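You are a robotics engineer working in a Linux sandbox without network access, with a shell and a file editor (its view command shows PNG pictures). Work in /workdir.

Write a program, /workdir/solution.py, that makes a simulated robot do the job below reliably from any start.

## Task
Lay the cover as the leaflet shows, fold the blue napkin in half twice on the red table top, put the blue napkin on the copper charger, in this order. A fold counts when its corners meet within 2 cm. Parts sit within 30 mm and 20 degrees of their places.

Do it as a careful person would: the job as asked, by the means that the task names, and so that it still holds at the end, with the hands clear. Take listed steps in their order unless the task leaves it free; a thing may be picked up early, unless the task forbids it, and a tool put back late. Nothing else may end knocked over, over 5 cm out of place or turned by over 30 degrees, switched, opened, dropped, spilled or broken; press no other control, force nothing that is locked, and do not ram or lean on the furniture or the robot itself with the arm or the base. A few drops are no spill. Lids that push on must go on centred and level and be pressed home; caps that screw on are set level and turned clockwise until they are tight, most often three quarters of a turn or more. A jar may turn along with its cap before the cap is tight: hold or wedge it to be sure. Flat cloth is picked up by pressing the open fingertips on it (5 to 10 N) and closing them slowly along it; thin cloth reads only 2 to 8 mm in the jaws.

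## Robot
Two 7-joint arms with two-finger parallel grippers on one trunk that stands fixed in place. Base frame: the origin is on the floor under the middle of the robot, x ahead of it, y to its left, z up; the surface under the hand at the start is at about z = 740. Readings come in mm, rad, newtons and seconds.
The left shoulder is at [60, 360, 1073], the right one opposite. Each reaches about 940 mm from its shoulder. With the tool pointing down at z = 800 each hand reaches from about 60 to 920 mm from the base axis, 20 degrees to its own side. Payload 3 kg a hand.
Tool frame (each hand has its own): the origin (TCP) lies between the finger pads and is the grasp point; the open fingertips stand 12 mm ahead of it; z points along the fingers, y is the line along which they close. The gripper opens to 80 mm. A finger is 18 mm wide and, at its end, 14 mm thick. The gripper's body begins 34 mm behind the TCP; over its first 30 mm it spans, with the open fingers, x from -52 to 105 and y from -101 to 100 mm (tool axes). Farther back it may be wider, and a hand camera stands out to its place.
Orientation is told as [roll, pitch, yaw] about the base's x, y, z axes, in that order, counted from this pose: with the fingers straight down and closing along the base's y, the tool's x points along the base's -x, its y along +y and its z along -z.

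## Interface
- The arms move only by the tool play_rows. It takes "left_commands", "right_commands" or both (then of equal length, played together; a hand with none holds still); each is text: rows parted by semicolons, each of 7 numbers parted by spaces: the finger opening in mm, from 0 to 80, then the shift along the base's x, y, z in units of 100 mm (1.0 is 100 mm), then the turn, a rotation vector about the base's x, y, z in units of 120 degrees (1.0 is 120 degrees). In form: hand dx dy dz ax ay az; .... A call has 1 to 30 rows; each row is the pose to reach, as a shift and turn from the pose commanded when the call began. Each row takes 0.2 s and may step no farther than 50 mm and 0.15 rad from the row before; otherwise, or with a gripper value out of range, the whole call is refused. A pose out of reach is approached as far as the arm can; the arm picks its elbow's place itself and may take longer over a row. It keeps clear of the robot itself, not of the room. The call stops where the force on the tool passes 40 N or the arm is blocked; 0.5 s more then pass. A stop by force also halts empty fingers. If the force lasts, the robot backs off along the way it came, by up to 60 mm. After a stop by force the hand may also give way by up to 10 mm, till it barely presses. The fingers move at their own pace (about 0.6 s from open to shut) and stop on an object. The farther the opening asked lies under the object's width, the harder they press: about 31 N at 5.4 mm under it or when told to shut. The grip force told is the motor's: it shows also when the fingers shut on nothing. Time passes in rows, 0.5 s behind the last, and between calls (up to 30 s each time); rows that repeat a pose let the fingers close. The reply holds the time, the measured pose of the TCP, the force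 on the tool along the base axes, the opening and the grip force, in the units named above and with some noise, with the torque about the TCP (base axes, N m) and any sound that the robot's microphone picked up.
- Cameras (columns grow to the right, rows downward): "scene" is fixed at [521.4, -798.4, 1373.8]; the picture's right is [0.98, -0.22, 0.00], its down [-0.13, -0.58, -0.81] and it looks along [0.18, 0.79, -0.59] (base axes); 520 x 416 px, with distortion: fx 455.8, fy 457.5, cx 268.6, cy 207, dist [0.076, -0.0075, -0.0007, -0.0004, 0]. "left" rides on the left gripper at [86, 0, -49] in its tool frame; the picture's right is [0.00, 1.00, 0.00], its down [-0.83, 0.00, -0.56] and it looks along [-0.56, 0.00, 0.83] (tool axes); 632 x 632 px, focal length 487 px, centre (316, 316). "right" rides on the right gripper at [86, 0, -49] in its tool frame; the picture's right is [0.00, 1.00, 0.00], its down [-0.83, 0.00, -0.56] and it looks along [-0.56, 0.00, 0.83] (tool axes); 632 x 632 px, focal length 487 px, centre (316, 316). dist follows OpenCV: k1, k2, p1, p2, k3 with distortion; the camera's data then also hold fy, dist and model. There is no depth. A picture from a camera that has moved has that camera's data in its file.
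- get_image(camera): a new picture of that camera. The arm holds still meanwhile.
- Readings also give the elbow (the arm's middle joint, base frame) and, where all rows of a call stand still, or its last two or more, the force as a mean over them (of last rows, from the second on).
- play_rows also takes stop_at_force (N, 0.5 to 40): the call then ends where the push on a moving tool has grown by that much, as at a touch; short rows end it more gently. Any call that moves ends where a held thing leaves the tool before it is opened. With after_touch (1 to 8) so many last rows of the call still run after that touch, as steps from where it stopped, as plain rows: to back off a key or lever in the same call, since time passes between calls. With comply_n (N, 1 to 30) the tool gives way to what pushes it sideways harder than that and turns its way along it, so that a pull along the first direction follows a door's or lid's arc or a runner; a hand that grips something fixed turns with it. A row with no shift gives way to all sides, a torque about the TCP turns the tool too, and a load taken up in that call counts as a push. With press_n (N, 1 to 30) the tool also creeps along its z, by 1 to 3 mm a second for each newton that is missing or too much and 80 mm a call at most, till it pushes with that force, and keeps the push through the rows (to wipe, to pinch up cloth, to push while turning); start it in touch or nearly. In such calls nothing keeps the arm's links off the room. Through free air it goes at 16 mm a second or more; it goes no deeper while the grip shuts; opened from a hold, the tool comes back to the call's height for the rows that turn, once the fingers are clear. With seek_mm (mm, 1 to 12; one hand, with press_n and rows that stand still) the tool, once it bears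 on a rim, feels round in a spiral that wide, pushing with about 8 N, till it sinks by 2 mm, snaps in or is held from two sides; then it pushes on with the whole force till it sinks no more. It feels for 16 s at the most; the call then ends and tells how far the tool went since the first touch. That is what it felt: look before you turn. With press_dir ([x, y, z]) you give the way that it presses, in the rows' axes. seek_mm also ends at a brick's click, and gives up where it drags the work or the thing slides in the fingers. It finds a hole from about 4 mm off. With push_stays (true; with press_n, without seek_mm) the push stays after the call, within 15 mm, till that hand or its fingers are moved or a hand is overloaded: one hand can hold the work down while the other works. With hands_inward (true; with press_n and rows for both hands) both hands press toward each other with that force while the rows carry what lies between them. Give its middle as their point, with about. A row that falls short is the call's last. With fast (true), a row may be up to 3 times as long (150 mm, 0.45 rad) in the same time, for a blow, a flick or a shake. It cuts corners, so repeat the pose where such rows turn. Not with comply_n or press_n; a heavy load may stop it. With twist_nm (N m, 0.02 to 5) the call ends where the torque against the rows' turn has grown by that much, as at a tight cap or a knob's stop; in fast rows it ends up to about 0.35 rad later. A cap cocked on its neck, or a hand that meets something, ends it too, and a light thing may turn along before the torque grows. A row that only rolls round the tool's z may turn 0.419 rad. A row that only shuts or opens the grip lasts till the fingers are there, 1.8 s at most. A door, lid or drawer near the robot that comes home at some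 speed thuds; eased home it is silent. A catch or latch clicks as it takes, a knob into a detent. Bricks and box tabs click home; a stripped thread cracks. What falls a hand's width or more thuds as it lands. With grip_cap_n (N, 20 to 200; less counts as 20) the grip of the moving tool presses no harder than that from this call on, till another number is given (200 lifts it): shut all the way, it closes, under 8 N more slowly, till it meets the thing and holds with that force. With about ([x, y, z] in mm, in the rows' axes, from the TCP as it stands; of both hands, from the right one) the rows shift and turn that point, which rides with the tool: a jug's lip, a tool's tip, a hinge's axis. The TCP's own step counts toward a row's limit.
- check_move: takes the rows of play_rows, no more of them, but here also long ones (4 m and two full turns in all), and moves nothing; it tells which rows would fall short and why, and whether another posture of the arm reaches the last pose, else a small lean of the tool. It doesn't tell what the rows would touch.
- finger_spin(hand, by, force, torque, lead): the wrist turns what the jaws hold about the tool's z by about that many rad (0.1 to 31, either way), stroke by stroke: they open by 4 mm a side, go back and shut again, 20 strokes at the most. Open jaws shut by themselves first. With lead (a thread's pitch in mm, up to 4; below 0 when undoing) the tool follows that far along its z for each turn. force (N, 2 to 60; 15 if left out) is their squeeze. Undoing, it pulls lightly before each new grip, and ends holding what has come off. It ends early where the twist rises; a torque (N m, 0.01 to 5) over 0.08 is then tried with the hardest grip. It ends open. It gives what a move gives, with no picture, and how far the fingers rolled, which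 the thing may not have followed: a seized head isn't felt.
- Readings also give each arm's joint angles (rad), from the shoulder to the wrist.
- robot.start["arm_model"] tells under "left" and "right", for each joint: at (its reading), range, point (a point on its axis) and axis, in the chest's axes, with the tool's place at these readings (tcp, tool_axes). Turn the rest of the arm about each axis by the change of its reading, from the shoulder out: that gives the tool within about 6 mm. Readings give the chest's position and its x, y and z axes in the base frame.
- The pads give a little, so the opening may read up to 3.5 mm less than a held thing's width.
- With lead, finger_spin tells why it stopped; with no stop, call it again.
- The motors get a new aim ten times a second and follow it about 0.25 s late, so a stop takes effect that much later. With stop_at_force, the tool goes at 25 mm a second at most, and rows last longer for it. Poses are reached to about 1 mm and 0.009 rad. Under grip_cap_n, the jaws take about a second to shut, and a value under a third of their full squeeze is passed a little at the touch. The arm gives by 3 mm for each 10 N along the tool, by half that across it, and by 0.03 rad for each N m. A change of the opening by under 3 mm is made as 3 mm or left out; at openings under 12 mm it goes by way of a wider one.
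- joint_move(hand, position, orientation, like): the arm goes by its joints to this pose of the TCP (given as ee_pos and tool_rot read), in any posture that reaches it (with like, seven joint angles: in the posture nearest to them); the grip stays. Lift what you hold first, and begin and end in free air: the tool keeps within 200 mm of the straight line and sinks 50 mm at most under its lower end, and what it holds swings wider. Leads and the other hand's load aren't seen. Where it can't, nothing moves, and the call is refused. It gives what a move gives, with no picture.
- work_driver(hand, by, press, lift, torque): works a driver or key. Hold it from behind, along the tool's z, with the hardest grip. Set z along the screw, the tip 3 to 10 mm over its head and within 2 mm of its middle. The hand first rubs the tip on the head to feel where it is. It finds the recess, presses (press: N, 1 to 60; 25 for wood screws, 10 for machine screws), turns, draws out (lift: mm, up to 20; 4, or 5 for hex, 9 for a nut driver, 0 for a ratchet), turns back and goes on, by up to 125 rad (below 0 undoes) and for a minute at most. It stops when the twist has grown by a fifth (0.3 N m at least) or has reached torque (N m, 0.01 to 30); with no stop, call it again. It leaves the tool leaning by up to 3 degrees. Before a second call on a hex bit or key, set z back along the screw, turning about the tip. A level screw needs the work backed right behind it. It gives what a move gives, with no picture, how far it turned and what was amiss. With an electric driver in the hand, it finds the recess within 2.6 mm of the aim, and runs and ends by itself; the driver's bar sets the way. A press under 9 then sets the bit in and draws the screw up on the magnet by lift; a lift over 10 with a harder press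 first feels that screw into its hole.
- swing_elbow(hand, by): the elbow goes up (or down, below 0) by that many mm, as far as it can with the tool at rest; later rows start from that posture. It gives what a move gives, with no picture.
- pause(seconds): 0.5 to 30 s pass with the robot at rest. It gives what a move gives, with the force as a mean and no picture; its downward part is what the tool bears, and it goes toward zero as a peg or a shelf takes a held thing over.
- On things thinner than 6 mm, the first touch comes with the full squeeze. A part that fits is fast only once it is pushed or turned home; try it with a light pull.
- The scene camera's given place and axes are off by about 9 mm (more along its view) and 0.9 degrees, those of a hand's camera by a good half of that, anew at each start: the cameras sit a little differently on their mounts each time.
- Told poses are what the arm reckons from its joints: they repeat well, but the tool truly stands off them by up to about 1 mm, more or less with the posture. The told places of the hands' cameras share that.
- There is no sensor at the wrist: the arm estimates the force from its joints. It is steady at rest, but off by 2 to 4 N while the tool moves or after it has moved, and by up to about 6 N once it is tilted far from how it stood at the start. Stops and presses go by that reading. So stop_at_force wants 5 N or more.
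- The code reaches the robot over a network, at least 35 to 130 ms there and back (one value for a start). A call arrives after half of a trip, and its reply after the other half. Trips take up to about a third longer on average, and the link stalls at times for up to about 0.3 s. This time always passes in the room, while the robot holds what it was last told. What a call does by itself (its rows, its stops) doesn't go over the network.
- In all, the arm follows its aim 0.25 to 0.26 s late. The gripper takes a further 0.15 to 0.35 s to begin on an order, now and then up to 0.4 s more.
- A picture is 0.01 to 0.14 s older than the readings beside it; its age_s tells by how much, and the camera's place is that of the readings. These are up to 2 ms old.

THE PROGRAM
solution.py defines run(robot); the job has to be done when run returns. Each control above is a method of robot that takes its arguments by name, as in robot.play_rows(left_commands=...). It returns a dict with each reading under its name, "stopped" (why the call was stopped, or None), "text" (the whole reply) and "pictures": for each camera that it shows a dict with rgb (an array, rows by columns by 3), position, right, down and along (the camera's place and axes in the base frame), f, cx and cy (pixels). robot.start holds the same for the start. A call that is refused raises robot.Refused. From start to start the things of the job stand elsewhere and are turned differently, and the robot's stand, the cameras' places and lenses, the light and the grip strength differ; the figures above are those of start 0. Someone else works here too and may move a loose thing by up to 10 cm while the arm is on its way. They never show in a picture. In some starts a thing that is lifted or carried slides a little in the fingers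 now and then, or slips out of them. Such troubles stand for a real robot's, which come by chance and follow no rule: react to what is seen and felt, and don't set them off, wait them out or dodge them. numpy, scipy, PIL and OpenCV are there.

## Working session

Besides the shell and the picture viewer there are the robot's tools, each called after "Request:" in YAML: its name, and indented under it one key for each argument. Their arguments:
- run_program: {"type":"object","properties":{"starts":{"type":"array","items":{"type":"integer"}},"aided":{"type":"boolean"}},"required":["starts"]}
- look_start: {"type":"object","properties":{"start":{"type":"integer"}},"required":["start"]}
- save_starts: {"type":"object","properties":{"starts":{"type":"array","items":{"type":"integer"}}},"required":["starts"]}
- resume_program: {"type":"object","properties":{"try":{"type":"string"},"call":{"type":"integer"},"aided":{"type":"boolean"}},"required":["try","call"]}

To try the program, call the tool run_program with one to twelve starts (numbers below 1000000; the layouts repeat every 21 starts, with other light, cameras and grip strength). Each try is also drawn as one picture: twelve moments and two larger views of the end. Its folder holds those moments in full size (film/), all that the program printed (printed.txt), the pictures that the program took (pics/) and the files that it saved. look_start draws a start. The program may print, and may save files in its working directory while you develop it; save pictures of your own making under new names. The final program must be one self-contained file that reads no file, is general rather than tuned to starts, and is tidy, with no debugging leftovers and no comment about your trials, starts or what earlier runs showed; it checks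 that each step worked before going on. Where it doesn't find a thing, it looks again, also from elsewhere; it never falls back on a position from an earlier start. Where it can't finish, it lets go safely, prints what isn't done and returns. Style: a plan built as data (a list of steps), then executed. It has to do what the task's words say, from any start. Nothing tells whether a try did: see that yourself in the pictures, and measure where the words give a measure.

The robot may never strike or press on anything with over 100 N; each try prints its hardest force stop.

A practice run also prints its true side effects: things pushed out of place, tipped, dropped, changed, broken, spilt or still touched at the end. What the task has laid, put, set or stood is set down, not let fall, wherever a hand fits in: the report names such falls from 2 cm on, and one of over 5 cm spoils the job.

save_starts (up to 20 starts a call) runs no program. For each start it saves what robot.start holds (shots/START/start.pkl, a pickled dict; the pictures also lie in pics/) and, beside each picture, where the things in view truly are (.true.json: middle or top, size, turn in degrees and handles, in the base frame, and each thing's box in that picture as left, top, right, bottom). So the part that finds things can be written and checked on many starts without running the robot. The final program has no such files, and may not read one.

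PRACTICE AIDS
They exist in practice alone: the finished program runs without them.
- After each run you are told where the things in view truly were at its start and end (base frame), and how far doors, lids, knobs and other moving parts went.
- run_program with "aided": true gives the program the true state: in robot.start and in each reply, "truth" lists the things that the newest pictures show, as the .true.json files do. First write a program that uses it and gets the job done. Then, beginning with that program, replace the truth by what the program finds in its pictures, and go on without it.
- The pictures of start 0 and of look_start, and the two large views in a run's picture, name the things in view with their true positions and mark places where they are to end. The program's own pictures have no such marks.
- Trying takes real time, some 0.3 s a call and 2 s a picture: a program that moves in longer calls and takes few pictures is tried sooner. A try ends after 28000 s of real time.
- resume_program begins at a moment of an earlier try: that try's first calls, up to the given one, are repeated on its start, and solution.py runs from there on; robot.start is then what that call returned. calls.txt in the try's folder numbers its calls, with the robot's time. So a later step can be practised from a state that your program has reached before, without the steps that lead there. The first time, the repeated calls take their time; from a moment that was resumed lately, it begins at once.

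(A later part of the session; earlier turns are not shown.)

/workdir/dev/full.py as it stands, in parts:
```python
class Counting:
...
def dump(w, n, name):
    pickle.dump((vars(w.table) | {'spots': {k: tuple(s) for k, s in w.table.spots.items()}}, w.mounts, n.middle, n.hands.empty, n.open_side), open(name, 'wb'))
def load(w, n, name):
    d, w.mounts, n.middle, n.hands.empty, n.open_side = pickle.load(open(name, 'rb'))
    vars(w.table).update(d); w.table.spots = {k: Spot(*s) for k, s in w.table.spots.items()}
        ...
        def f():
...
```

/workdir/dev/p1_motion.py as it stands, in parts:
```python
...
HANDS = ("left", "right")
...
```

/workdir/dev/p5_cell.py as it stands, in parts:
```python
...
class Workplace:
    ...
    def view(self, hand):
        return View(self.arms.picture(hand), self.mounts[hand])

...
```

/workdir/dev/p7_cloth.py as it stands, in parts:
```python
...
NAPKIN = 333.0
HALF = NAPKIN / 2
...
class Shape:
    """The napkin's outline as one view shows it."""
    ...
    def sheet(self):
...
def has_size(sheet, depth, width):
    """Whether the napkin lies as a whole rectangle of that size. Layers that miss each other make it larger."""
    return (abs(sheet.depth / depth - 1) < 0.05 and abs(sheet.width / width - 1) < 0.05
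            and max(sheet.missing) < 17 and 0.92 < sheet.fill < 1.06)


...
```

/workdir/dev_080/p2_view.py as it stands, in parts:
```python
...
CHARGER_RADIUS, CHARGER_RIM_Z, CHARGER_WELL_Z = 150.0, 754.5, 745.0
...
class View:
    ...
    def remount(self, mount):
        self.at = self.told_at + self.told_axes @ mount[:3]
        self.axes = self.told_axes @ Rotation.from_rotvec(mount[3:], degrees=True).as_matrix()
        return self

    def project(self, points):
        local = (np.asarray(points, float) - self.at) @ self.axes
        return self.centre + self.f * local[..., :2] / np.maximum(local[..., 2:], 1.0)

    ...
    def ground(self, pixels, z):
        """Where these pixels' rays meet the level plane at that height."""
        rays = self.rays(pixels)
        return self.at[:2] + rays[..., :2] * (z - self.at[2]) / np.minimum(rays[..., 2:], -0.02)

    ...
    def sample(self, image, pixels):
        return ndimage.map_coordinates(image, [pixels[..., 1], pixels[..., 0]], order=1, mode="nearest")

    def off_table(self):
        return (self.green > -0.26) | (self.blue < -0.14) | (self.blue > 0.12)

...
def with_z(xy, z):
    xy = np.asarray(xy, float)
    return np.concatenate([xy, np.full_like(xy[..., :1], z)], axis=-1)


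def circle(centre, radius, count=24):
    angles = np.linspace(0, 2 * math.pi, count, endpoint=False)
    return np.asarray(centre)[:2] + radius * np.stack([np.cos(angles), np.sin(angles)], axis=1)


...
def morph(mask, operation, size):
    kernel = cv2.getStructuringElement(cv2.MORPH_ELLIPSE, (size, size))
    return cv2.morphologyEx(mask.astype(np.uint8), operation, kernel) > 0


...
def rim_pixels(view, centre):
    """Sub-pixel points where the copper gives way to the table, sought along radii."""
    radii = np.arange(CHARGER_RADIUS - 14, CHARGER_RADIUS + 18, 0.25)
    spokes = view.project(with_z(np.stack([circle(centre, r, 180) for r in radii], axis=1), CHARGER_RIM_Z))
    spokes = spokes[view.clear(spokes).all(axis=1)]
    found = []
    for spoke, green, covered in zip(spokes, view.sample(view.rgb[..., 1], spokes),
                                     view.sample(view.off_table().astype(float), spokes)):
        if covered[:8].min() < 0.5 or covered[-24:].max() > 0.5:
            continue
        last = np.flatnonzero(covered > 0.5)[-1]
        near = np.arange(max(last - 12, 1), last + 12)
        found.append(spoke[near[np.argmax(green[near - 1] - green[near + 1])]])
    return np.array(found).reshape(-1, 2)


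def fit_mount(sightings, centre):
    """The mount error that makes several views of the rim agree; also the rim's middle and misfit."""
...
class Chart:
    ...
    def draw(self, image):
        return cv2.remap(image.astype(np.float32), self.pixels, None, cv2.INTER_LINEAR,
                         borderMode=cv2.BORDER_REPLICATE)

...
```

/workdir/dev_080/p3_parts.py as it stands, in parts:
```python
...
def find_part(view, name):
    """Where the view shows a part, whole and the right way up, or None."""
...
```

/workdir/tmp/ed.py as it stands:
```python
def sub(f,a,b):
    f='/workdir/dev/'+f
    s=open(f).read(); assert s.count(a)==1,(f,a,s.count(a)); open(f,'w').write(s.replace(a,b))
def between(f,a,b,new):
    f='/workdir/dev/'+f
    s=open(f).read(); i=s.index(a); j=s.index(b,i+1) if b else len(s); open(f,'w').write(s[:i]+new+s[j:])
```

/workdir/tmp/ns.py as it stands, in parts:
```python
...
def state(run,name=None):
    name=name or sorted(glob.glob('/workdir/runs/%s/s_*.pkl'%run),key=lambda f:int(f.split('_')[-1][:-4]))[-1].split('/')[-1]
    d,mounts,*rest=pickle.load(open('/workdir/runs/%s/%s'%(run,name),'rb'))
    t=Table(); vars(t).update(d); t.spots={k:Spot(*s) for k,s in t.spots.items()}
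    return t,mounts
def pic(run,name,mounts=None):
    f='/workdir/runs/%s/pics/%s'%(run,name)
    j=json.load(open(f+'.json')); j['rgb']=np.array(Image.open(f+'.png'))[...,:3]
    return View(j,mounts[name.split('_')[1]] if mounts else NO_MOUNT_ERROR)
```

View /workdir/tmp/a.png

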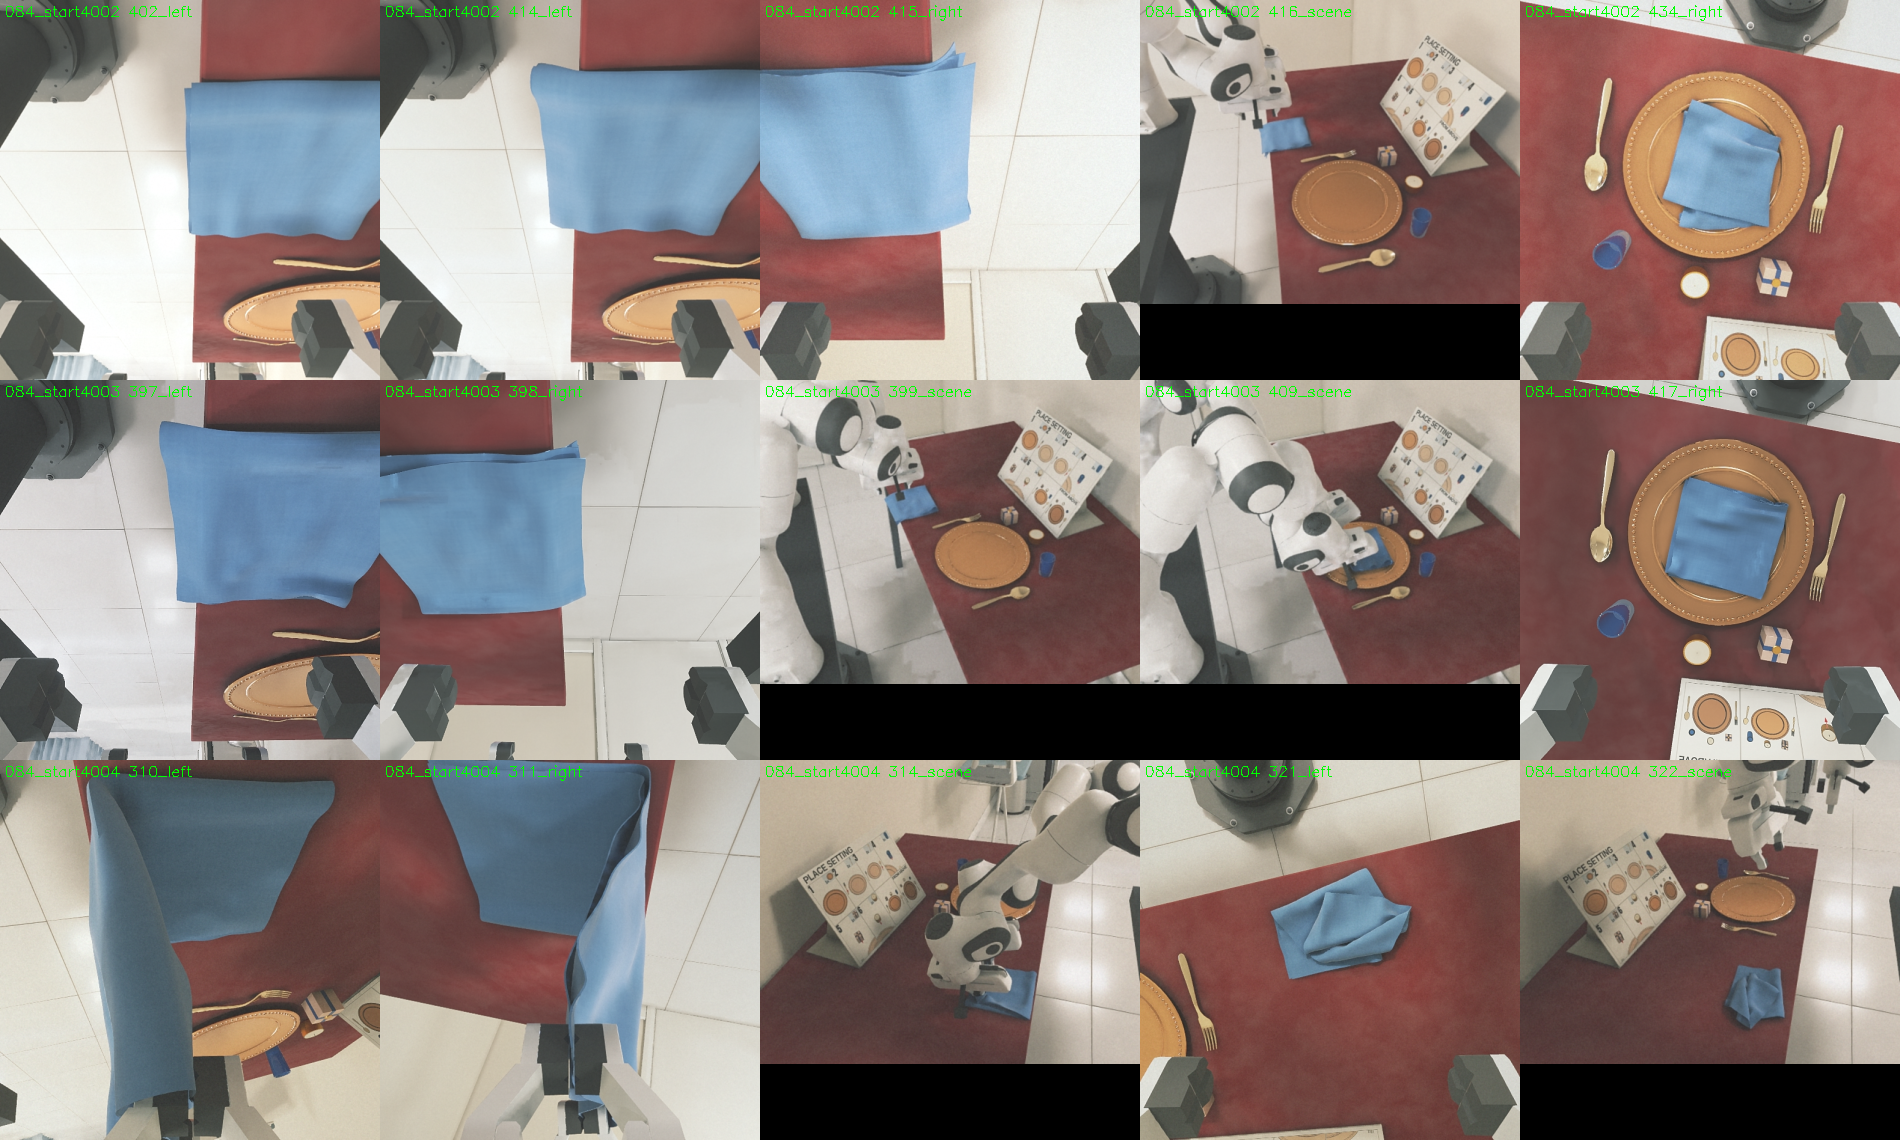

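```bash
cd /workdir; for d in runs/082* runs/083* runs/084*; do echo $d $(stat -c %y $d/solution.py | cut -c12-19) $(stat -c %y $d/s_0.pkl 2>/dev/null | cut -c12-19) $(stat -c %y $d/log.txt | cut -c12-19) $(stat -c %y $d/film.png | cut -c12-19); done; cat tmp/ns.py; cat runs/084_start4007/pics/001_right.json | cut -c1-600
```

```text
runs/082_start3001 10:51:53 10:51:54 11:27:12 00:00:00
runs/083_start3001 11:30:33 11:30:34 11:54:43 00:00:00
runs/083_start3002 11:30:33 11:30:34 11:46:05 00:00:00
runs/083_start3003 11:30:33 11:30:34 11:54:34 00:00:00
runs/083_start3010 11:30:34 11:30:35 11:50:28 00:00:00
runs/083_start3017 11:30:34 11:30:35 11:55:09 00:00:00
runs/083_start3020 11:30:33 11:30:34 11:52:17 00:00:00
runs/084_start3010 12:01:30 12:01:31 12:36:03 00:00:00
runs/084_start4001 12:01:30 12:01:30 12:38:13 00:00:00
runs/084_start4002 12:01:29 12:01:30 12:36:56 00:00:00
runs/084_start4003 12:01:30 12:01:31 12:35:17 00:00:00
runs/084_start4004 12:03:21 12:03:23 12:28:06 00:00:00
runs/084_start4005 12:03:04 12:03:05 12:36:07 00:00:00
runs/084_start4006 12:02:58 12:03:00 12:19:15 00:00:00
runs/084_start4007 12:03:00 12:03:00 12:51:41 00:00:00
runs/084_start4008 12:01:29 12:01:29 12:33:53 00:00:00
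runs/084_start4009 12:01:30 12:01:31 12:22:52 00:00:00
import json,pickle,glob,sys,numpy as np
from PIL import Image
exec(''.join(open('/workdir/dev/'+f).read() for f in 'p1_motion.py p2_view.py p3_parts.py p4_table.py p5_cell.py p6_cover.py p7_cloth.py p8_napkin.py p9_job.py'.split()))
np.set_printoptions(precision=1, suppress=True, linewidth=200)
def state(run,name=None):
    name=name or sorted(glob.glob('/workdir/runs/%s/s_*.pkl'%run),key=lambda f:int(f.split('_')[-1][:-4]))[-1].split('/')[-1]
    d,mounts,*rest=pickle.load(open('/workdir/runs/%s/%s'%(run,name),'rb'))
    t=Table(); vars(t).update(d); t.spots={k:Spot(*s) for k,s in t.spots.items()}
    return t,mounts
def pic(run,name,mounts=None):
    f='/workdir/runs/%s/pics/%s'%(run,name)
    j=json.load(open(f+'.json')); j['rgb']=np.array(Image.open(f+'.png'))[...,:3]
    return View(j,mounts[name.split('_')[1]] if mounts else NO_MOUNT_ERROR)
{"position": [538.1, -249.7, 1055.7], "right": [0.0025, 1.0, -0.0003], "down": [0.8263, -0.0019, 0.5632], "along": [0.5632, -0.0017, -0.8263], "f": 487.3, "cx": 316.0, "cy": 316.0, "age_s": 0.03}
```

```bash
cd /workdir; tail -22 runs/084_start4006/q.txt | head -16 | sed -e 's/, \[[^]]*\])/)/g' | cut -c1-150; grep -B3 -A2 "STOP" runs/078_start3009/log.txt | cut -c1-200 | tail -9; for f in runs/08[34]*/log.txt; do awk '/== 11/{p=1} p&&/ end /{printf "%s%s ", $2,$3} p&&/widths/{print $0}' $f; done; grep -h "pinch" runs/08[34]*/log.txt | awk '{print $2,$3,$7}' | tr '\n' ';'
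```

```text
175 322 ([552, 354, 1076, 0, 0, -90]) ([551, 90, 1078, 0, 0, 90]) 
176 323 ([552, 356, 1076, 0, 0, -90]) ([551, 88, 1078, 0, 0, 90]) 
177 325 ([552, 358, 1076, 0, 0, -90]) ([551, 86, 1078, 0, 0, 90]) 
178 326 ([551, 360, 1076, 0, 0, -90]) ([551, 84, 1078, 0, 0, 90]) 
179 327 ([552, 362, 1076, 0, 0, -90]) ([551, 82, 1078, 0, 0, 90]) 
180 328 ([552, 364, 1077, 0, 0, -90]) ([551, 80, 1078, 0, 0, 90]) 
181 329 ([552, 366, 1077, 0, 0, -90]) ([551, 78, 1078, 0, 0, 90]) 
182 330 ([552, 368, 1077, 0, 0, -90]) ([551, 76, 1078, 0, 0, 90]) 
183 332 ([552, 370, 1077, 0, 0, -90]) ([551, 74, 1078, 0, 0, 90]) 
184 333 ([552, 371, 1077, 0, 0, -90]) ([551, 72, 1078, 0, 0, 90]) 
185 334 ([552, 373, 1077, 0, 0, -90]) ([551, 71, 1078, 0, 0, 90]) 
186 335 ([552, 377, 1077, 0, 0, -90]) ([551, 68, 1077, 0, 0, 90]) stopped in row 2 (left hand): 
187 335 ([552, 377, 1077, 0, 0, -90]) ([552, 68, 1090, 0, 0, 90]) 
188 339 ([430, 430, 1050, 0, 0, 0]) ([552, 68, 1090, 0, 0, 90]) 
189 340 ([430, 430, 1050, 0, 0, 0]) ([492, 184, 1102, 0, 0, 90]) 
190 343 ([430, 430, 1050, 0, 0, 0]) ([541, 185, 903, 0, 0, 90]) 
  pinch right False 40.0 0.0
  corners right [([181, 236], 116, 86, [40, 55], 0.02)]
  pinch right True 2.4 0.0
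   STOP 385.7 stopped in row 3 (left hand): the held thing left the tool; the commanded pose is now the measured one [] {'left': ([551, 370, 1077, 0, 0, -90], [551, 370, 1077, 0, 0, -90], [87, 363, 13
spread the napkin: the napkin's edge does not come taut
  let go [[230, 576], [230, 256]] [0.8, 2.4]
[-27,431] [-21,271]    widths [5.0, 3.1]
12check [-19,437] [-23,272]    widths [3.5, 3.2]
12check [-27,543] [-14,377]    widths [2.4, 5.2]
12check [-24,531] [-20,374]    widths [4.0, 3.6]
12check [-27,411] [-18,246]    widths [3.2, 3.0]
12check [-26,411] [-20,250]    widths [3.3, 3.1]
12check [-8,415] [-10,254] [-27,413] [-26,252]    widths [6.6, 2.6]
[-26,418] [-19,263]    widths [4.5, 3.4]
[-13,417] [-16,255] [-22,417] [-22,256]    widths [3.6, 3.4]
12check [-26,418] [-17,259]    widths [3.7, 3.1]
12check left True 2.2;right False 40.0;right True 2.2;left True 2.3;right False 39.7;right True 2.3;left True 2.4;right False 40.0;right True 2.4;left True 1.6;right False 39.8;right True 2.3;left True 2.1;right False 39.9;right True 2.4;left True 2.3;right True 2.0;left True 2.3;right False 39.8;right True 2.3;left False 40.0;left True 2.2;right False 40.0;right True 2.2;left True 1.8;right False 40.0;right True 1.9;left True 2.2;right False 40.3;right True 2.2;left True 1.8;right True 2.2;left True 2.2;right True 1.9;left True 1.9;right False 40.0;right True 2.2;left True 2.0;right True 1.5;
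```

```bash
cd /workdir; cat > tmp/cal.py <<'EOF'
exec(open('/workdir/tmp/ns.py').read())
import os
truth={'083_start3001':((845,333),(725,281)),'083_start3020':((882,181),(756,203)),'083_start3002':((919,310),(759,304)),'083_start3010':((856,373),(741,402)),'083_start3017':((823,237),(727,195)),
'084_start4001':((902,306),(773,303)),'084_start4002':((841,216),(721,243)),'084_start4003':((850,287),(761,247)),'084_start4004':((823,237),(727,195)),'084_start4005':((820,270),(899,374)),'084_start4006':((818,240),(730,326)),'084_start4007':((882,181),(756,203)),'084_start4008':((851,292),(746,280))}
for run,(fork,spoon) in truth.items():
    s=[f for f in glob.glob('runs/%s/s_*.pkl'%run) if 30<int(f.split('_')[-1][:-4])<45][0]
    t,m=state(run,os.path.basename(s))
    names=sorted([os.path.basename(f)[:-4] for f in glob.glob('runs/%s/pics/*_left.png'%run)],key=lambda n:int(n.split('_')[0]))[1:]
    info=[]
    views=[pic(run,n,m) for n in names[:14]]
    for n,v in zip(names,views): info.append('%s z%d r%d'%(n[:3],v.at[2],len(rim_pixels(v,t.charger))))
    print(run,info[:7])
EOF
python tmp/cal.py
```

```text
083_start3001 ['020 z1132 r180', '022 z908 r50', '024 z1056 r180', '027 z1024 r179', '029 z924 r76', '032 z1177 r0', '034 z1177 r90']
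083_start3020 ['020 z1078 r180', '022 z866 r137', '024 z1065 r180', '027 z905 r110', '029 z1189 r0', '045 z1026 r13', '053 z993 r0']
083_start3002 ['020 z1138 r180', '022 z914 r55', '024 z1063 r180', '027 z1029 r180', '029 z931 r94', '032 z1186 r0', '034 z1186 r91']
083_start3010 ['020 z1069 r180', '022 z1196 r180', '024 z920 r63', '027 z1069 r180', '029 z1036 r180', '031 z937 r111', '034 z1191 r0']
083_start3017 ['020 z1080 r180', '022 z868 r140', '025 z1068 r180', '027 z935 r78', '030 z1188 r0', '045 z1027 r11', '070 z1019 r0']
084_start4001 ['020 z1150 r180', '022 z927 r78', '024 z1076 r180', '027 z1043 r180', '029 z943 r112', '032 z1201 r0', '034 z1201 r93']
084_start4002 ['002 z1094 r0', '023 z1142 r180', '026 z919 r61', '028 z1067 r180', '030 z1034 r180', '033 z935 r99', '035 z1192 r0']
084_start4003 ['020 z1141 r180', '023 z918 r58', '025 z1067 r180', '027 z1033 r180', '030 z935 r100', '032 z1188 r0', '035 z1188 r87']
084_start4004 ['020 z1081 r180', '022 z869 r142', '024 z1068 r180', '027 z936 r100', '029 z1191 r0', '045 z1029 r4', '069 z1021 r0']
084_start4005 ['020 z1077 r180', '022 z1205 r180', '024 z928 r82', '027 z1077 r180', '029 z1044 r180', '031 z945 r115', '034 z1200 r0']
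084_start4006 ['020 z1151 r180', '022 z927 r74', '024 z1076 r180', '027 z1043 r180', '029 z944 r113', '032 z1199 r0', '034 z1200 r94']
084_start4007 ['020 z1083 r180', '022 z871 r141', '024 z1069 r180', '027 z937 r106', '029 z1192 r0', '045 z1031 r6', '053 z997 r0']
084_start4008 ['020 z1151 r180', '022 z927 r85', '024 z1077 r180', '027 z1044 r180', '029 z945 r114', '032 z1200 r0', '034 z1200 r94']
```

```bash
cd /workdir; cat > tmp/cal.py <<'EOF'
exec(open('/workdir/tmp/ns.py').read())
import os
truth={'083_start3001':((845,333),-170),'083_start3020':((882,181),-270),'083_start3002':((919,310),-170),'083_start3010':((856,373),-70),'083_start3017':((823,237),-270),
'084_start4001':((902,306),-170),'084_start4002':((841,216),-170),'084_start4003':((850,287),-170),'084_start4004':((823,237),-270),'084_start4005':((820,270),-70),'084_start4006':((818,240),-170),'084_start4007':((882,181),-270),'084_start4008':((851,292),-170)}
data={}
for run,(fork,cy) in truth.items():
    s=[f for f in glob.glob('runs/%s/s_*.pkl'%run) if 30<int(f.split('_')[-1][:-4])<45][0]
    t,m=state(run,os.path.basename(s))
    d={}
    for h in HANDS:
        names=sorted([os.path.basename(f)[:-4] for f in glob.glob('runs/%s/pics/*_%s.png'%(run,h))],key=lambda n:int(n.split('_')[0]))[1:]
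        views=[pic(run,n,m) for n in names[:13]]
        cal=[(v,rim_pixels(v,t.charger)) for n,v in zip(names,views) if int(n[:3])<(36 if h=='left' else 21) and v.at[2]<1160 or (h=='left' and n[:3]=='022')]
        d[h]=[(v,r) for v,r in cal if len(r)>=25]
        if h=='left':
            fv=[v for n,v in zip(names,views) if int(n[:3])>40 and 1000<v.at[2]<1045 and find_part(v,'fork')][0]
            sp=find_part(fv,'fork'); px=fv.project(with_z(sp.xy,747.))
    data[run]=(d,fv,px,fork,cy)
    for v,_ in d['left']+d['right']+[(fv,0)]: v.rgb=v.green=v.blue=v.light=None
pickle.dump(data,open('tmp/cal.pkl','wb'))
EOF
python tmp/cal.py; cat > tmp/cal2.py <<'EOF'
exec(open('/workdir/tmp/ns.py').read())
data=pickle.load(open('tmp/cal.pkl','rb'))
def fit2(sightings, centre, w, prior=(5,5,5,.5,.5,.5), pw=2.0):
    prior=np.array(prior)
    def misfit(x):
        e=[np.linalg.norm(v.remount(x[:6]).ground(r, CHARGER_RIM_Z)-x[6:],axis=1)-CHARGER_RADIUS for v,r in sightings]
        return np.concatenate(e+[pw*x[:6]/prior,w*(x[6:]-centre)])
    f=optimize.least_squares(misfit,np.concatenate([np.zeros(6),centre]),loss='soft_l1' if w<5 else 'linear',f_scale=1.0)
    return f.x[:6],f.x[6:],np.median(np.abs(f.fun[:-8]))
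for run,(d,fv,px,fork,cy) in data.items():
    mr,cr,_=fit_mount(d['right'],np.array([650.,cy])); ml,cl,mis=fit_mount(d['left'],cr)
    out=[fv.remount(ml).ground(px,747.)-fork]
    for w,pw in((20,2),(20,6),(0,6),(5,12)):
        m,c,_=fit2(d['left'],cr,w,pw=pw); out.append(fv.remount(m).ground(px,747.)-fork)
    print(run[9:],len(d['left']),len(d['right']),'cr',cr-(650,cy),'cl',cl-(650,cy),'%.2f'%mis,*out)
EOF
python tmp/cal2.py
```

```text
Traceback (most recent call last):
  File "/workdir/tmp/cal.py", line 16, in <module>
    fv=[v for n,v in zip(names,views) if int(n[:3])>40 and 1000<v.at[2]<1045 and find_part(v,'fork')][0]
       ~~~~~~~~~~~~~~~~~~~~~~~~~~~~~~~~~~~~~~~~~~~~~~~~~~~~~~~~~~~~~~~~~~~~~~~~~~~~~~~~~~~~~~~~~~~~~~^^^
IndexError: list index out of range
Traceback (most recent call last):
  File "/workdir/tmp/cal2.py", line 2, in <module>
    data=pickle.load(open('tmp/cal.pkl','rb'))
                     ~~~~^^^^^^^^^^^^^^^^^^^^
FileNotFoundError: [Errno 2] No such file or directory: 'tmp/cal.pkl'
```

```bash
cd /workdir; sed -i 's/1000<v.at\[2\]<1045/v.at[2]<1070/' tmp/cal.py; python tmp/cal.py; python tmp/cal2.py
```

```text
3001 5 6 cr [-0.8  0.3] cl [-0.8 -1.1] 0.44 [ 2.5 -1.2] [ 2.6 -2.5] [ 2.5 -1.6] [ 2.5 -1.1] [ 2.4 -0.4]
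3020 4 6 cr [1.4 0.9] cl [1.5 0.2] 1.01 [ 3.1 -2.7] [ 3.9 -3.3] [ 3.7 -3. ] [ 2.9 -2.5] [ 3.6 -2. ]
3002 5 6 cr [-0.4 -0.1] cl [1.  0.7] 0.41 [ 2.6 -0.9] [ 3.8 -2.1] [ 3.7 -2.2] [ 2.5 -1. ] [ 3.2 -0.9]
3010 6 6 cr [ 0.4 -0.4] cl [-0.2  0.2] 0.50 [0.5 0.2] [1.1 0.4] [0.9 0.4] [0.5 0.2] [0.  0.4]
3017 4 6 cr [ 1.5 -0.2] cl [-1.5  1.6] 0.63 [ 1.5 -2.5] [ 4.1 -1.2] [ 3.8 -1.1] [ 1.5 -2.1] [ 2.2 -0.8]
4001 5 6 cr [-0.8  0.3] cl [ 1. -1.] 0.38 [-1.2 -0.9] [-2.1 -3. ] [-2.2 -2.5] [-1.3 -0.9] [-1.7 -0.9]
4002 5 6 cr [ 0.1 -0.7] cl [ 2.3 -0.6] 0.58 [ 3.6 -0.7] [ 4.2 -3.1] [ 4.  -3.2] [ 3.3 -0.9] [ 3.9 -1.6]
4003 5 6 cr [-0.1  0.5] cl [ 0.9 -0.6] 0.79 [ 3.3 -2.9] [ 3.5 -4.7] [ 3.3 -3.7] [ 3.2 -2.7] [ 3.1 -1.7]
4004 4 6 cr [0.5 1.2] cl [-3.1  0.7] 1.08 [ 2.9 -5.8] [ 4.1 -2.9] [ 3.9 -2.6] [ 2.9 -5.6] [ 3.2 -3.1]
4005 6 6 cr [ 0.5 -1.5] cl [0.4 0.3] 0.73 [ 3.5 -1.7] [ 6.  -2.3] [ 5.7 -2.4] [ 3.4 -1.6] [ 4.6 -1.2]
4006 5 6 cr [ 0.9 -1.6] cl [ 1.3 -0. ] 0.40 [2.6 0.5] [4.4 0.4] [4.1 0.4] [2.6 0.6] [2.9 1.6]
4007 4 6 cr [0.7 0.4] cl [-0.5 -0.6] 1.27 [ 5.8 -7.2] [ 5.9 -6. ] [ 5.7 -5.5] [ 5.8 -6.8] [ 4.8 -5.7]
4008 5 6 cr [ 0.9 -0.6] cl [ 2.2 -0.6] 0.77 [ 4.6 -1.5] [ 5.6 -3.3] [ 5.4 -2.9] [ 4.4 -1.5] [ 5.1 -1.1]
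```

```bash
cd /workdir; cat > tmp/cal3.py <<'EOF'
exec(open('/workdir/tmp/ns.py').read())
data=pickle.load(open('tmp/cal.pkl','rb'))
import matplotlib
EOF
python -c "import matplotlib" 2>&1; cat > tmp/cal3.py <<'EOF'
exec(open('/workdir/tmp/ns.py').read())
data=pickle.load(open('tmp/cal.pkl','rb'))
for run in ('084_start4007','084_start4004','084_start4008','084_start4006'):
    d,fv,px,fork,cy=data[run]
    for h in HANDS:
        m,c,mis=fit_mount(d[h],np.array([650.,cy])); print(run,h,m,c,round(mis,2))
        for v,r in d[h]:
            p=v.remount(m).ground(r,CHARGER_RIM_Z)-c; e=np.linalg.norm(p,axis=1)-150; a=np.degrees(np.arctan2(p[:,1],p[:,0]))%360
            print('    cam',np.rint(v.at-[*c,0]),' '.join('%4.1f'%np.median(e[(a>=k)&(a<k+30)]) if ((a>=k)&(a<k+30)).sum()>3 else '   .' for k in range(0,360,30)))
EOF
python tmp/cal3.py
```

```text
Traceback (most recent call last):
  File "<string>", line 1, in <module>
    import matplotlib
ModuleNotFoundError: No module named 'matplotlib'
084_start4007 left [-3.8 10.9  5.2  1.2  0.9 -0. ] [ 649.5 -270.6] 1.27
    cam [-227.  238. 1084.]  0.4 -0.5 -0.5  3.1 -1.3 -0.6  0.8  0.3 -0.5 -1.7 -1.8 -0.4
    cam [-201.  203.  872.]    . -0.0  0.8  3.1  1.7  2.0  0.6  3.6    .  0.2  0.3  3.2
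    cam [ -53.  193. 1070.] -1.1  0.7  1.4 -4.6 -2.4 -0.7  0.9  1.3  1.0  0.6  1.1  1.0
    cam [ 63. 232. 937.] -2.0  1.4  2.2 -1.3 -0.4    .    . -3.0 -3.2 -2.6    .    .
084_start4007 right [-0.   5.3  5.1  0.2 -0.5 -0.2] [ 650.7 -269.6] 0.38
    cam [-105.   20. 1054.]  0.9  0.8  0.5 -0.1    .    .    .    . -0.2  0.2  0.5  0.8
    cam [-188.   95. 1067.]  0.3  0.2 -0.4 -0.8  0.7  0.7  0.9 -0.4  0.2  0.1 -0.0 -0.1
    cam [-237.  -32.  918.]    .    .    .    .  0.2  0.1  0.1  0.2    .    .    .    .
    cam [-165. -125. 1068.]  0.0  0.0  0.1  0.4 -0.0  0.6  0.5  0.6  0.6 -0.4 -0.0  0.3
    cam [ -39. -180. 1034.]  0.7  0.6  0.5  0.5  0.4 -0.1 -0.6 -0.1 -0.1  0.0 -0.5  0.2
    cam [ -91. -233.  935.]    . -1.2 -1.2 -0.9    .    .  0.0  0.1  0.6  0.2 -0.3    .
084_start4004 left [-8.1  8.5  4.6  1.   0.7  0.8] [ 646.9 -269.3] 1.08
    cam [-229.  235. 1082.] -0.3 -0.9 -0.8 -1.6  0.7 -0.8  0.6 -0.1 -0.8 -1.4 -1.3 -0.9
    cam [-203.  205.  870.]    . -1.1 -1.6  1.4  1.4  1.2 -0.3  2.3    .  0.3  1.1  3.6
    cam [ -54.  197. 1069.] -0.7  2.5 -2.2 -3.2 -1.5 -0.2  0.6  0.5 -0.2 -0.3  0.2  0.3
    cam [ 64. 236. 937.] -4.2  3.4  3.5 -1.1 -0.2    .    . -4.7  6.3  1.5    .    .
084_start4004 right [-0.2 10.  -6.5  0.4  0.1  0.2] [ 650.5 -268.8] 0.41
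    cam [-179.  -15. 1073.]  0.4  0.5  0.3 -0.2  0.3  0.2  0.3  0.4 -0.2  0.5  0.7  0.4
    cam [-192.   93. 1080.]  0.3  0.3  0.4 -0.6  0.5  0.3  0.6 -0.3  0.1  0.2 -0.2 -0.2
    cam [-241.  -37.  931.]    . -1.6    .    . -0.9 -0.2 -0.4 -0.3 -1.3    .    . -1.6
    cam [-170. -131. 1079.]  0.2  0.4  0.6  0.5  0.2  0.4  0.4  0.2  0.4 -0.4  0.3  0.7
    cam [ -40. -186. 1046.]  0.8  0.8  0.5  0.5  0.6  0.1  0.2  0.2 -0.1  0.0 -0.5  0.3
    cam [ -91. -236.  947.]    . -0.6 -0.8 -0.7    . -0.6  0.2  0.3  2.9  0.2 -0.1    .
084_start4008 left [-2.8  6.6 -6.5  0.5 -0.1  0.7] [ 652.2 -170.6] 0.77
    cam [-199.  173. 1152.]  0.6  0.9 -0.3 -0.5 -0.5  0.1  0.3 -0.5 -0.3 -0.4 -0.5 -0.1
    cam [-181.  162.  928.]    .    . -2.7 -2.4  2.6 -0.6 -0.0    .    . -2.0    . -1.2
    cam [ -67.  204. 1077.] -1.2  2.8 -1.0 -1.5 -0.6  0.1  0.3  0.4  0.1 -0.1 -0.1 -0.1
    cam [  70.  179. 1044.]  5.1  6.0  4.8 -1.4 -0.3  1.6  2.5  2.5  2.1  1.5 -0.3  3.7
    cam [ 50. 245. 945.] -3.2  4.8  6.3 -0.3  0.2    .    .  0.1 -0.2 -0.8    .    .
084_start4008 right [-4.8  0.5 -4.7  0.1 -0.4  0.2] [ 650.9 -170.6] 0.38
    cam [-112.    8. 1092.]  1.1  0.8  0.3 -0.1    .    .    . -0.3  0.0  0.6  0.8  1.0
    cam [-206.   63. 1073.] -0.1  0.2 -0.1 -0.4  0.9  0.6  0.8 -0.4 -0.1 -0.0 -0.2 -0.6
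    cam [-233.  -75.  924.]    . -0.8    .    . -1.1  0.1 -0.0  0.2  0.4    .    . -0.4
    cam [-142. -157. 1073.]  0.6  0.3  0.3  0.4  0.2  0.6  0.6  0.5  0.4 -0.3 -0.0  0.5
    cam [  -5. -188. 1040.]  0.3  0.4  0.3  0.2  0.4 -0.0 -0.1  0.2  0.1 -0.0  0.1 -0.4
    cam [ -54. -252.  940.]    . -0.3 -0.7 -0.7    .    .  0.1  0.2  0.1  0.1  0.1    .
084_start4006 left [-4.3  7.8 -4.8  1.2  0.4  0.1] [ 651.3 -170. ] 0.4
    cam [-197.  169. 1151.]  0.2  0.2  0.0  0.6  0.8  0.7  1.0 -0.1  0.1  0.1 -0.0  0.2
    cam [-178.  155.  928.]    .    . -1.3 -0.3 -0.5 -0.3  0.0    .    . -0.1    .  0.5
    cam [ -65.  197. 1076.]  0.2 -0.2  0.2  0.0  0.1 -0.0 -0.1  0.1  0.1 -0.1  0.2  0.4
    cam [  69.  174. 1043.] -0.1  4.9 -0.6 -0.6 -0.9  0.2  0.6  0.5  0.1  0.2 -0.2 -0.9
    cam [ 48. 243. 945.] -1.8  3.9  4.2 -0.2 -0.8    .    . -0.4 -0.0 -0.8    .    .
084_start4006 right [-8.3 12.4 -4.4  0.7 -0.1  0.1] [ 650.9 -171.6] 0.37
    cam [-236.  -21. 1059.]  0.3  0.5  0.3 -0.2  0.4  0.3  0.3  0.4 -0.4  0.2  0.6  0.5
    cam [-209.   59. 1078.]  0.3  0.4  0.2 -0.5  0.6  0.5  0.7 -0.2  0.1  0.4  0.3 -0.1
    cam [-230.  -78.  929.]    . -0.5    .    . -0.8  0.1 -0.2 -0.1 -0.1    .    . -0.3
    cam [-140. -157. 1077.]  0.3 -0.1  0.3  0.5  0.3  0.5  0.7  0.7  0.5 -0.1 -0.1  0.4
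    cam [  -6. -185. 1045.]  0.5  0.7  0.4  0.3  0.4 -0.2 -0.5 -0.2 -0.3 -0.2 -0.2 -0.3
    cam [ -48. -251.  945.]    . -1.2 -1.5 -1.2    .    . -0.3  0.0  0.0 -0.0 -0.1    .
```

```bash
cd /workdir; cat > tmp/x.py <<'EOF'
exec(open('/workdir/tmp/ns.py').read())
ims=[]
for run,n in (('084_start4007','022_left'),('084_start4007','027_left'),('084_start4008','027_left')):
    t,m=state(run,[f.split('/')[-1] for f in glob.glob('runs/%s/s_3?.pkl'%run)][0])
    v=pic(run,n,m); r=rim_pixels(v,t.charger)
    im=np.array(Image.open('runs/%s/pics/%s.png'%(run,n)))[...,:3].copy()
    for p in r: cv2.circle(im,tuple(np.rint(p).astype(int)),1,(0,255,0),-1)
    ims.append(im)
Image.fromarray(np.hstack(ims)).save('tmp/a.png')
EOF
python tmp/x.py
```

```text
(no output)
```

View /workdir/tmp/a.png

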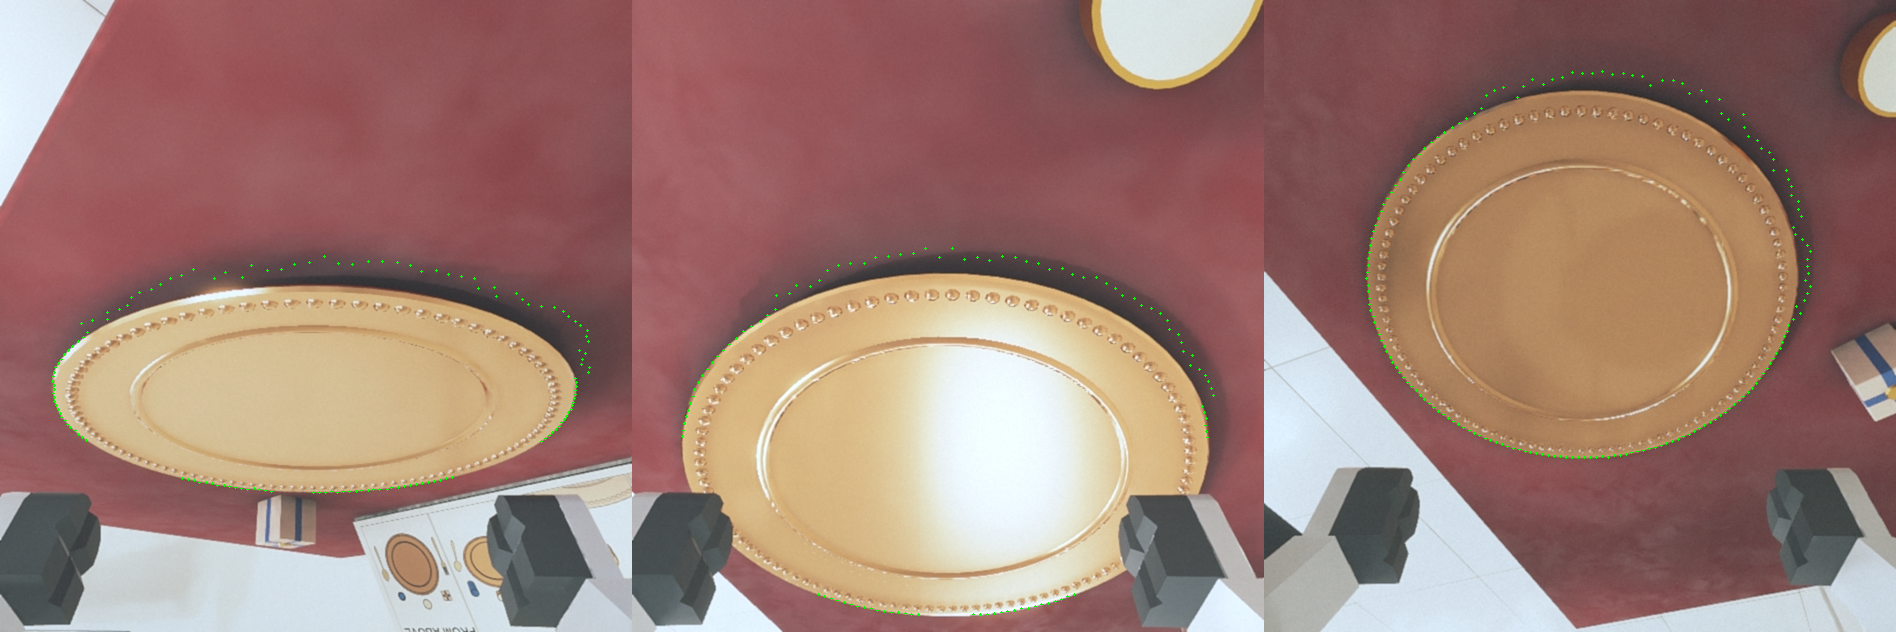

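```bash
cd /workdir; cat > tmp/x.py <<'EOF'
exec(open('tmp/ed.py').read())
sub('p2_view.py', '''    found = []
    for spoke, green, covered in zip(spokes, view.sample(view.rgb[..., 1], spokes),
                                     view.sample(view.off_table().astype(float), spokes)):
''', '''    greens, found = view.rgb[..., 1], []
    metal = view.off_table() & (greens > np.median(greens[~view.off_table()]))      # the rim's shadow is darker
    for spoke, green, covered in zip(spokes, view.sample(greens, spokes), view.sample(metal.astype(float), spokes)):
''')
EOF
python tmp/x.py; python tmp/cal.py; python tmp/cal2.py; python tmp/cal3.py | head -14
```

```text
3001 5 6 cr [-0.9  0.3] cl [-1.4 -1. ] 0.30 [ 1.9 -1.6] [ 1.  -1.8] [ 1. -1.] [ 2.  -1.4] [ 1.  -0.9]
3020 4 6 cr [1.4 0.9] cl [ 0.  -0.3] 0.31 [ 0.2 -2.5] [-0.  -1.2] [-0.  -1.2] [ 0.2 -2.5] [ 0.  -2.1]
3002 5 6 cr [-0.4 -0.1] cl [0.2 0.9] 0.25 [ 1.7 -1.4] [ 2.4 -1.5] [ 2.4 -1.7] [ 1.7 -1.3] [ 1.8 -1.5]
3010 6 6 cr [ 0.4 -0.4] cl [-0.3  0.1] 0.47 [0.3 0.1] [0.6 0.4] [0.5 0.4] [0.3 0.2] [-0.3  0.3]
3017 4 6 cr [ 1.5 -0.1] cl [-0.5  0.9] 0.27 [ 0.9 -0.8] [2.  0.5] [1.9 0.3] [ 0.9 -0.7] [ 0.8 -0.1]
4001 5 6 cr [-0.8  0.3] cl [ 0.6 -0.8] 0.29 [-1.9 -1.3] [-2.9 -2.8] [-3.  -2.3] [-1.8 -1.2] [-2.3 -1.1]
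4002 5 6 cr [ 0.  -0.7] cl [0.9 0.2] 0.33 [ 1.8 -1.4] [ 2.4 -1.9] [ 2.4 -2.2] [ 1.8 -1.5] [ 2.  -1.9]
4003 5 6 cr [-0.2  0.5] cl [-0.9 -0.1] 0.27 [ 0.9 -2.9] [ 0.5 -2.5] [ 0.4 -1.9] [ 0.9 -2.7] [ 0.3 -1.8]
4004 4 6 cr [0.5 1.2] cl [-0.7  0.1] 0.25 [ 0.5 -1. ] [0.4 0.3] [0.4 0.2] [ 0.5 -1. ] [ 0.6 -1. ]
4005 6 6 cr [ 0.5 -1.5] cl [-0.2  0.2] 0.41 [ 2.1 -1.2] [ 3.1 -1. ] [ 2.9 -1.3] [ 2.  -1.3] [ 2.  -1.2]
4006 5 6 cr [ 0.8 -1.6] cl [0.6 0.3] 0.30 [1.7 0.1] [3.3 0.9] [2.9 0.8] [1.9 0.4] [1.7 1.3]
4007 4 6 cr [0.7 0.4] cl [-0.1 -1. ] 0.42 [ 1.3 -3.1] [ 0.9 -2.2] [ 0.8 -2.1] [ 1.2 -3.1] [ 0.9 -3. ]
4008 5 6 cr [ 0.8 -0.6] cl [0.2 0.5] 0.31 [ 1.  -1.6] [ 2.  -0.6] [ 1.8 -0.9] [ 1.  -1.5] [ 1.3 -1. ]
084_start4007 left [ 3.4  1.2  2.6  0.1  0.2 -0.4] [ 649.9 -271. ] 0.42
    cam [-228.  250. 1079.]  0.7  0.2  0.8  0.7  0.8  0.9  1.1  0.5  0.9  0.8  0.6  0.5
    cam [-202.  214.  865.]    .  0.3  0.4  0.0 -0.4 -0.0  0.1  0.5    . -0.1 -0.7 -0.2
    cam [ -49.  204. 1066.]  0.2  0.2 -0.1 -0.2  0.0 -0.1 -0.1  0.2  0.3  0.1  0.5  0.8
    cam [ 72. 239. 934.] -0.4 -0.4 -0.3  0.2 -0.7    .    . -1.4 -1.4 -1.2    .    .
084_start4007 right [-0.   5.1  5.2  0.2 -0.5 -0.2] [ 650.7 -269.6] 0.37
    cam [-105.   20. 1054.]  0.9  0.8  0.5 -0.2    .    .    .    . -0.3  0.2  0.5  0.8
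    cam [-188.   95. 1067.]  0.3  0.2 -0.4 -0.8  0.7  0.7  0.8 -0.4  0.2  0.1 -0.1 -0.1
    cam [-237.  -32.  918.]    .    .    .    .  0.2  0.2  0.2  0.3    .    .    .    .
    cam [-165. -126. 1068.]  0.0  0.1  0.1  0.3 -0.1  0.6  0.6  0.6  0.6 -0.4 -0.0  0.2
    cam [ -39. -180. 1034.]  0.6  0.5  0.5  0.5  0.4 -0.1 -0.6 -0.1 -0.1  0.1 -0.5  0.1
    cam [ -91. -233.  935.]    . -1.2 -1.2 -0.9    .    .  0.1  0.0  0.0  0.2 -0.3    .
084_start4004 left [-0.5  0.6  3.5 -0.   0.2  0.4] [ 649.3 -269.9] 0.25
    cam [-230.  246. 1077.]  0.2 -0.1  0.5  0.5  0.3  0.5  0.6 -0.1  0.3 -0.0  0.0  0.1
```

```bash
cd /workdir; for f in runs/08[34]*/log.txt; do awk '/== 11/{p=1} p&&/ before /{print $4,$5,$6,$7,$8,$9,$10,$11,$12,$13,$14,$15} p&&/widths/{print $0}' $f; done | paste - -; echo; for f in runs/08[34]*/log.txt; do awk '/== 9/{p=1} /== 10/{p=0} p&&/ before /{print $4,$5,$6,$7,$8,$9,$10,$11,$12,$13,$14,$15} p&&/widths/{print $0}' $f; done | paste - -; cat > tmp/x.py <<'EOF'
exec(open('/workdir/tmp/ns.py').read())
import os
def rough(s):
    slope = ndimage.gaussian_gradient_magnitude(np.log(s.chart.draw(s.chart.view.light) + 4), 1.2)
    return [(slope[morph(s.mask, cv2.MORPH_ERODE, 37)] > t).sum() for t in (0.025,0.035,0.05)]
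for run in sorted(os.listdir('runs')):
    if run[:3] not in ('080','083','084'): continue
    if not os.path.exists('runs/%s/log.txt'%run) or '== 9' not in open('runs/%s/log.txt'%run).read(): continue
    t,m=state(run); out=[]
    for f in sorted(glob.glob('runs/%s/pics/*t.png'%run),key=lambda f:int(os.path.basename(f).split('_')[0]))[-16:]:
        n=os.path.basename(f)[:-4]; v=pic(run,n,m)
        if v.at[2]<1130: continue
        try: s=Shape(v,t)
        except Trouble: continue
        sh=s.sheet()
        if s.area<0.36*NAPKIN**2 and s.real.all(): out.append('%s%s%s'%(n[:5],'' if has_size(sh,HALF,HALF) else '!',[int(x) for x in rough(s)]))
    print(run,*out[-5:])
EOF
python tmp/x.py
```

```text
[[-17, 266, -13], [-15, 269, -13], [-21, 268, -6], [-20, 266, -5]]	   widths [5.0, 3.1]
[[-14, 270, -2], [-17, 276, -4], [-20, 278, 1], [-15, 275, 2]]	   widths [3.5, 3.2]
[[-3, 375, 1], [-12, 381, -1], [-15, 378, 2], [-9, 378, 3]]	   widths [2.4, 5.2]
[[-12, 369, -1], [-13, 374, -1], [-20, 374, 3], [-18, 371, 3]]	   widths [4.0, 3.6]
[[-15, 241, -8], [-17, 245, -10], [-18, 244, -1], [-16, 243, -1]]	   widths [3.2, 3.0]
[[-16, 244, -5], [-18, 249, -7], [-19, 248, 0], [-17, 248, 0]]	   widths [3.3, 3.1]
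[[-16, 247, -22], [-15, 251, -22], [-28, 252, -4], [-22, 252, -17]]	   widths [6.6, 2.6]
[[-16, 257, -11], [-17, 261, -12], [-21, 260, 5], [-17, 257, -2]]	   widths [4.5, 3.4]
[[-17, 256, -19], [-18, 262, -19], [-22, 259, -9], [-21, 258, -11]]	   widths [3.6, 3.4]
[[-12, 257, -2], [-14, 258, -3], [-16, 257, 2], [-14, 259, 2]]	   widths [3.7, 3.1]

[[321, 274, 1], [316, 275, 1], [-14, 275, -1], [-12, 275, 0]]	   widths [2.2, 2.2]
[[325, 274, 1], [316, 268, 1], [-12, 271, 0], [-8, 272, 1]]	   widths [2.4, 2.2]
[[322, 264, 1], [314, 265, 1], [-15, 267, -1], [-10, 265, 0]]	   widths [2.3, 2.1]
[[329, 379, 1], [318, 369, 1], [-13, 368, 0], [-6, 371, 1]]	   widths [2.1, 2.1]
[[320, 373, 1], [314, 370, 1], [-14, 372, -1], [-11, 371, 0]]	   widths [2.3, 2.3]
[[321, 272, 1], [312, 266, 1], [-18, 268, -3], [-9, 266, -1]]	   widths [2.1, 2.3]
[[321, 266, 1], [315, 262, 1], [-18, 266, -3], [-13, 266, -1]]	   widths [2.2, 2.2]
[[317, 269, 1], [312, 272, 1], [-19, 277, -2], [-17, 273, -1]]	   widths [2.2, 2.2]
[[319, 277, 1], [314, 274, 1], [-16, 276, -7], [-11, 269, -3]]	   widths [2.2, 2.2]
[[319, 377, 1], [313, 367, 1], [-15, 361, -3], [-12, 372, 0]]	   widths [1.8, 2.0]
[[321, 266, 1], [311, 263, 1], [-17, 259, -3], [-13, 257, -2]]	   widths [2.2, 2.2]
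[[318, 266, 1], [311, 262, 1], [-21, 265, -5], [-14, 264, -1]]	   widths [2.2, 2.2]
080_start3001
080_start3006
080_start3010
080_start3017 338_l![1365, 795, 490] 350_l![1610, 878, 461] 359_l![1652, 944, 479] 387_r![593, 106, 43] 391_r![510, 104, 43]
080_start3020 320_l[7, 0, 0] 324_l[10, 0, 0]
083_start3001 353_l[0, 0, 0] 365_l[0, 0, 0] 374_l[0, 0, 0] 403_r[0, 0, 0] 407_r[0, 0, 0]
083_start3003 377_l[0, 0, 0] 389_l[0, 0, 0] 398_l[0, 0, 0] 427_r[0, 0, 0] 431_r[0, 0, 0]
083_start3010 339_l[0, 0, 0] 343_l[0, 0, 0] 355_l[0, 0, 0]
083_start3017 353_l[0, 0, 0] 365_l[0, 0, 0] 374_l[0, 0, 0] 403_r[0, 0, 0] 407_r[0, 0, 0]
083_start3020 337_l[0, 0, 0] 349_l[0, 0, 0] 357_l[0, 0, 0] 385_r[0, 0, 0] 389_r[0, 0, 0]
084_start3010 380_l[5, 0, 0] 392_l[10, 0, 0] 401_l[0, 0, 0] 430_r[0, 0, 0] 434_r[0, 0, 0]
084_start4001 365_l[0, 0, 0] 377_l[0, 0, 0] 386_l[0, 0, 0] 415_r[0, 0, 0] 419_r[0, 0, 0]
084_start4002 360_l[0, 0, 0] 372_l[0, 0, 0] 384_l[0, 0, 0] 393_l[0, 0, 0] 434_r![640, 443, 260]
084_start4003 355_l[165, 55, 0] 367_l[97, 21, 0] 379_l[156, 78, 26] 388_l[162, 76, 31] 417_r[653, 263, 11]
084_start4004 321_l![3635, 2548, 1727]
084_start4005 352_l[0, 0, 0] 364_l[0, 0, 0] 373_l[0, 0, 0] 412_r[0, 0, 0] 416_r[0, 0, 0]
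084_start4008 365_l[0, 0, 0] 377_l[0, 0, 0] 386_l[0, 0, 0] 415_r[0, 0, 0] 419_r[0, 0, 0]
```

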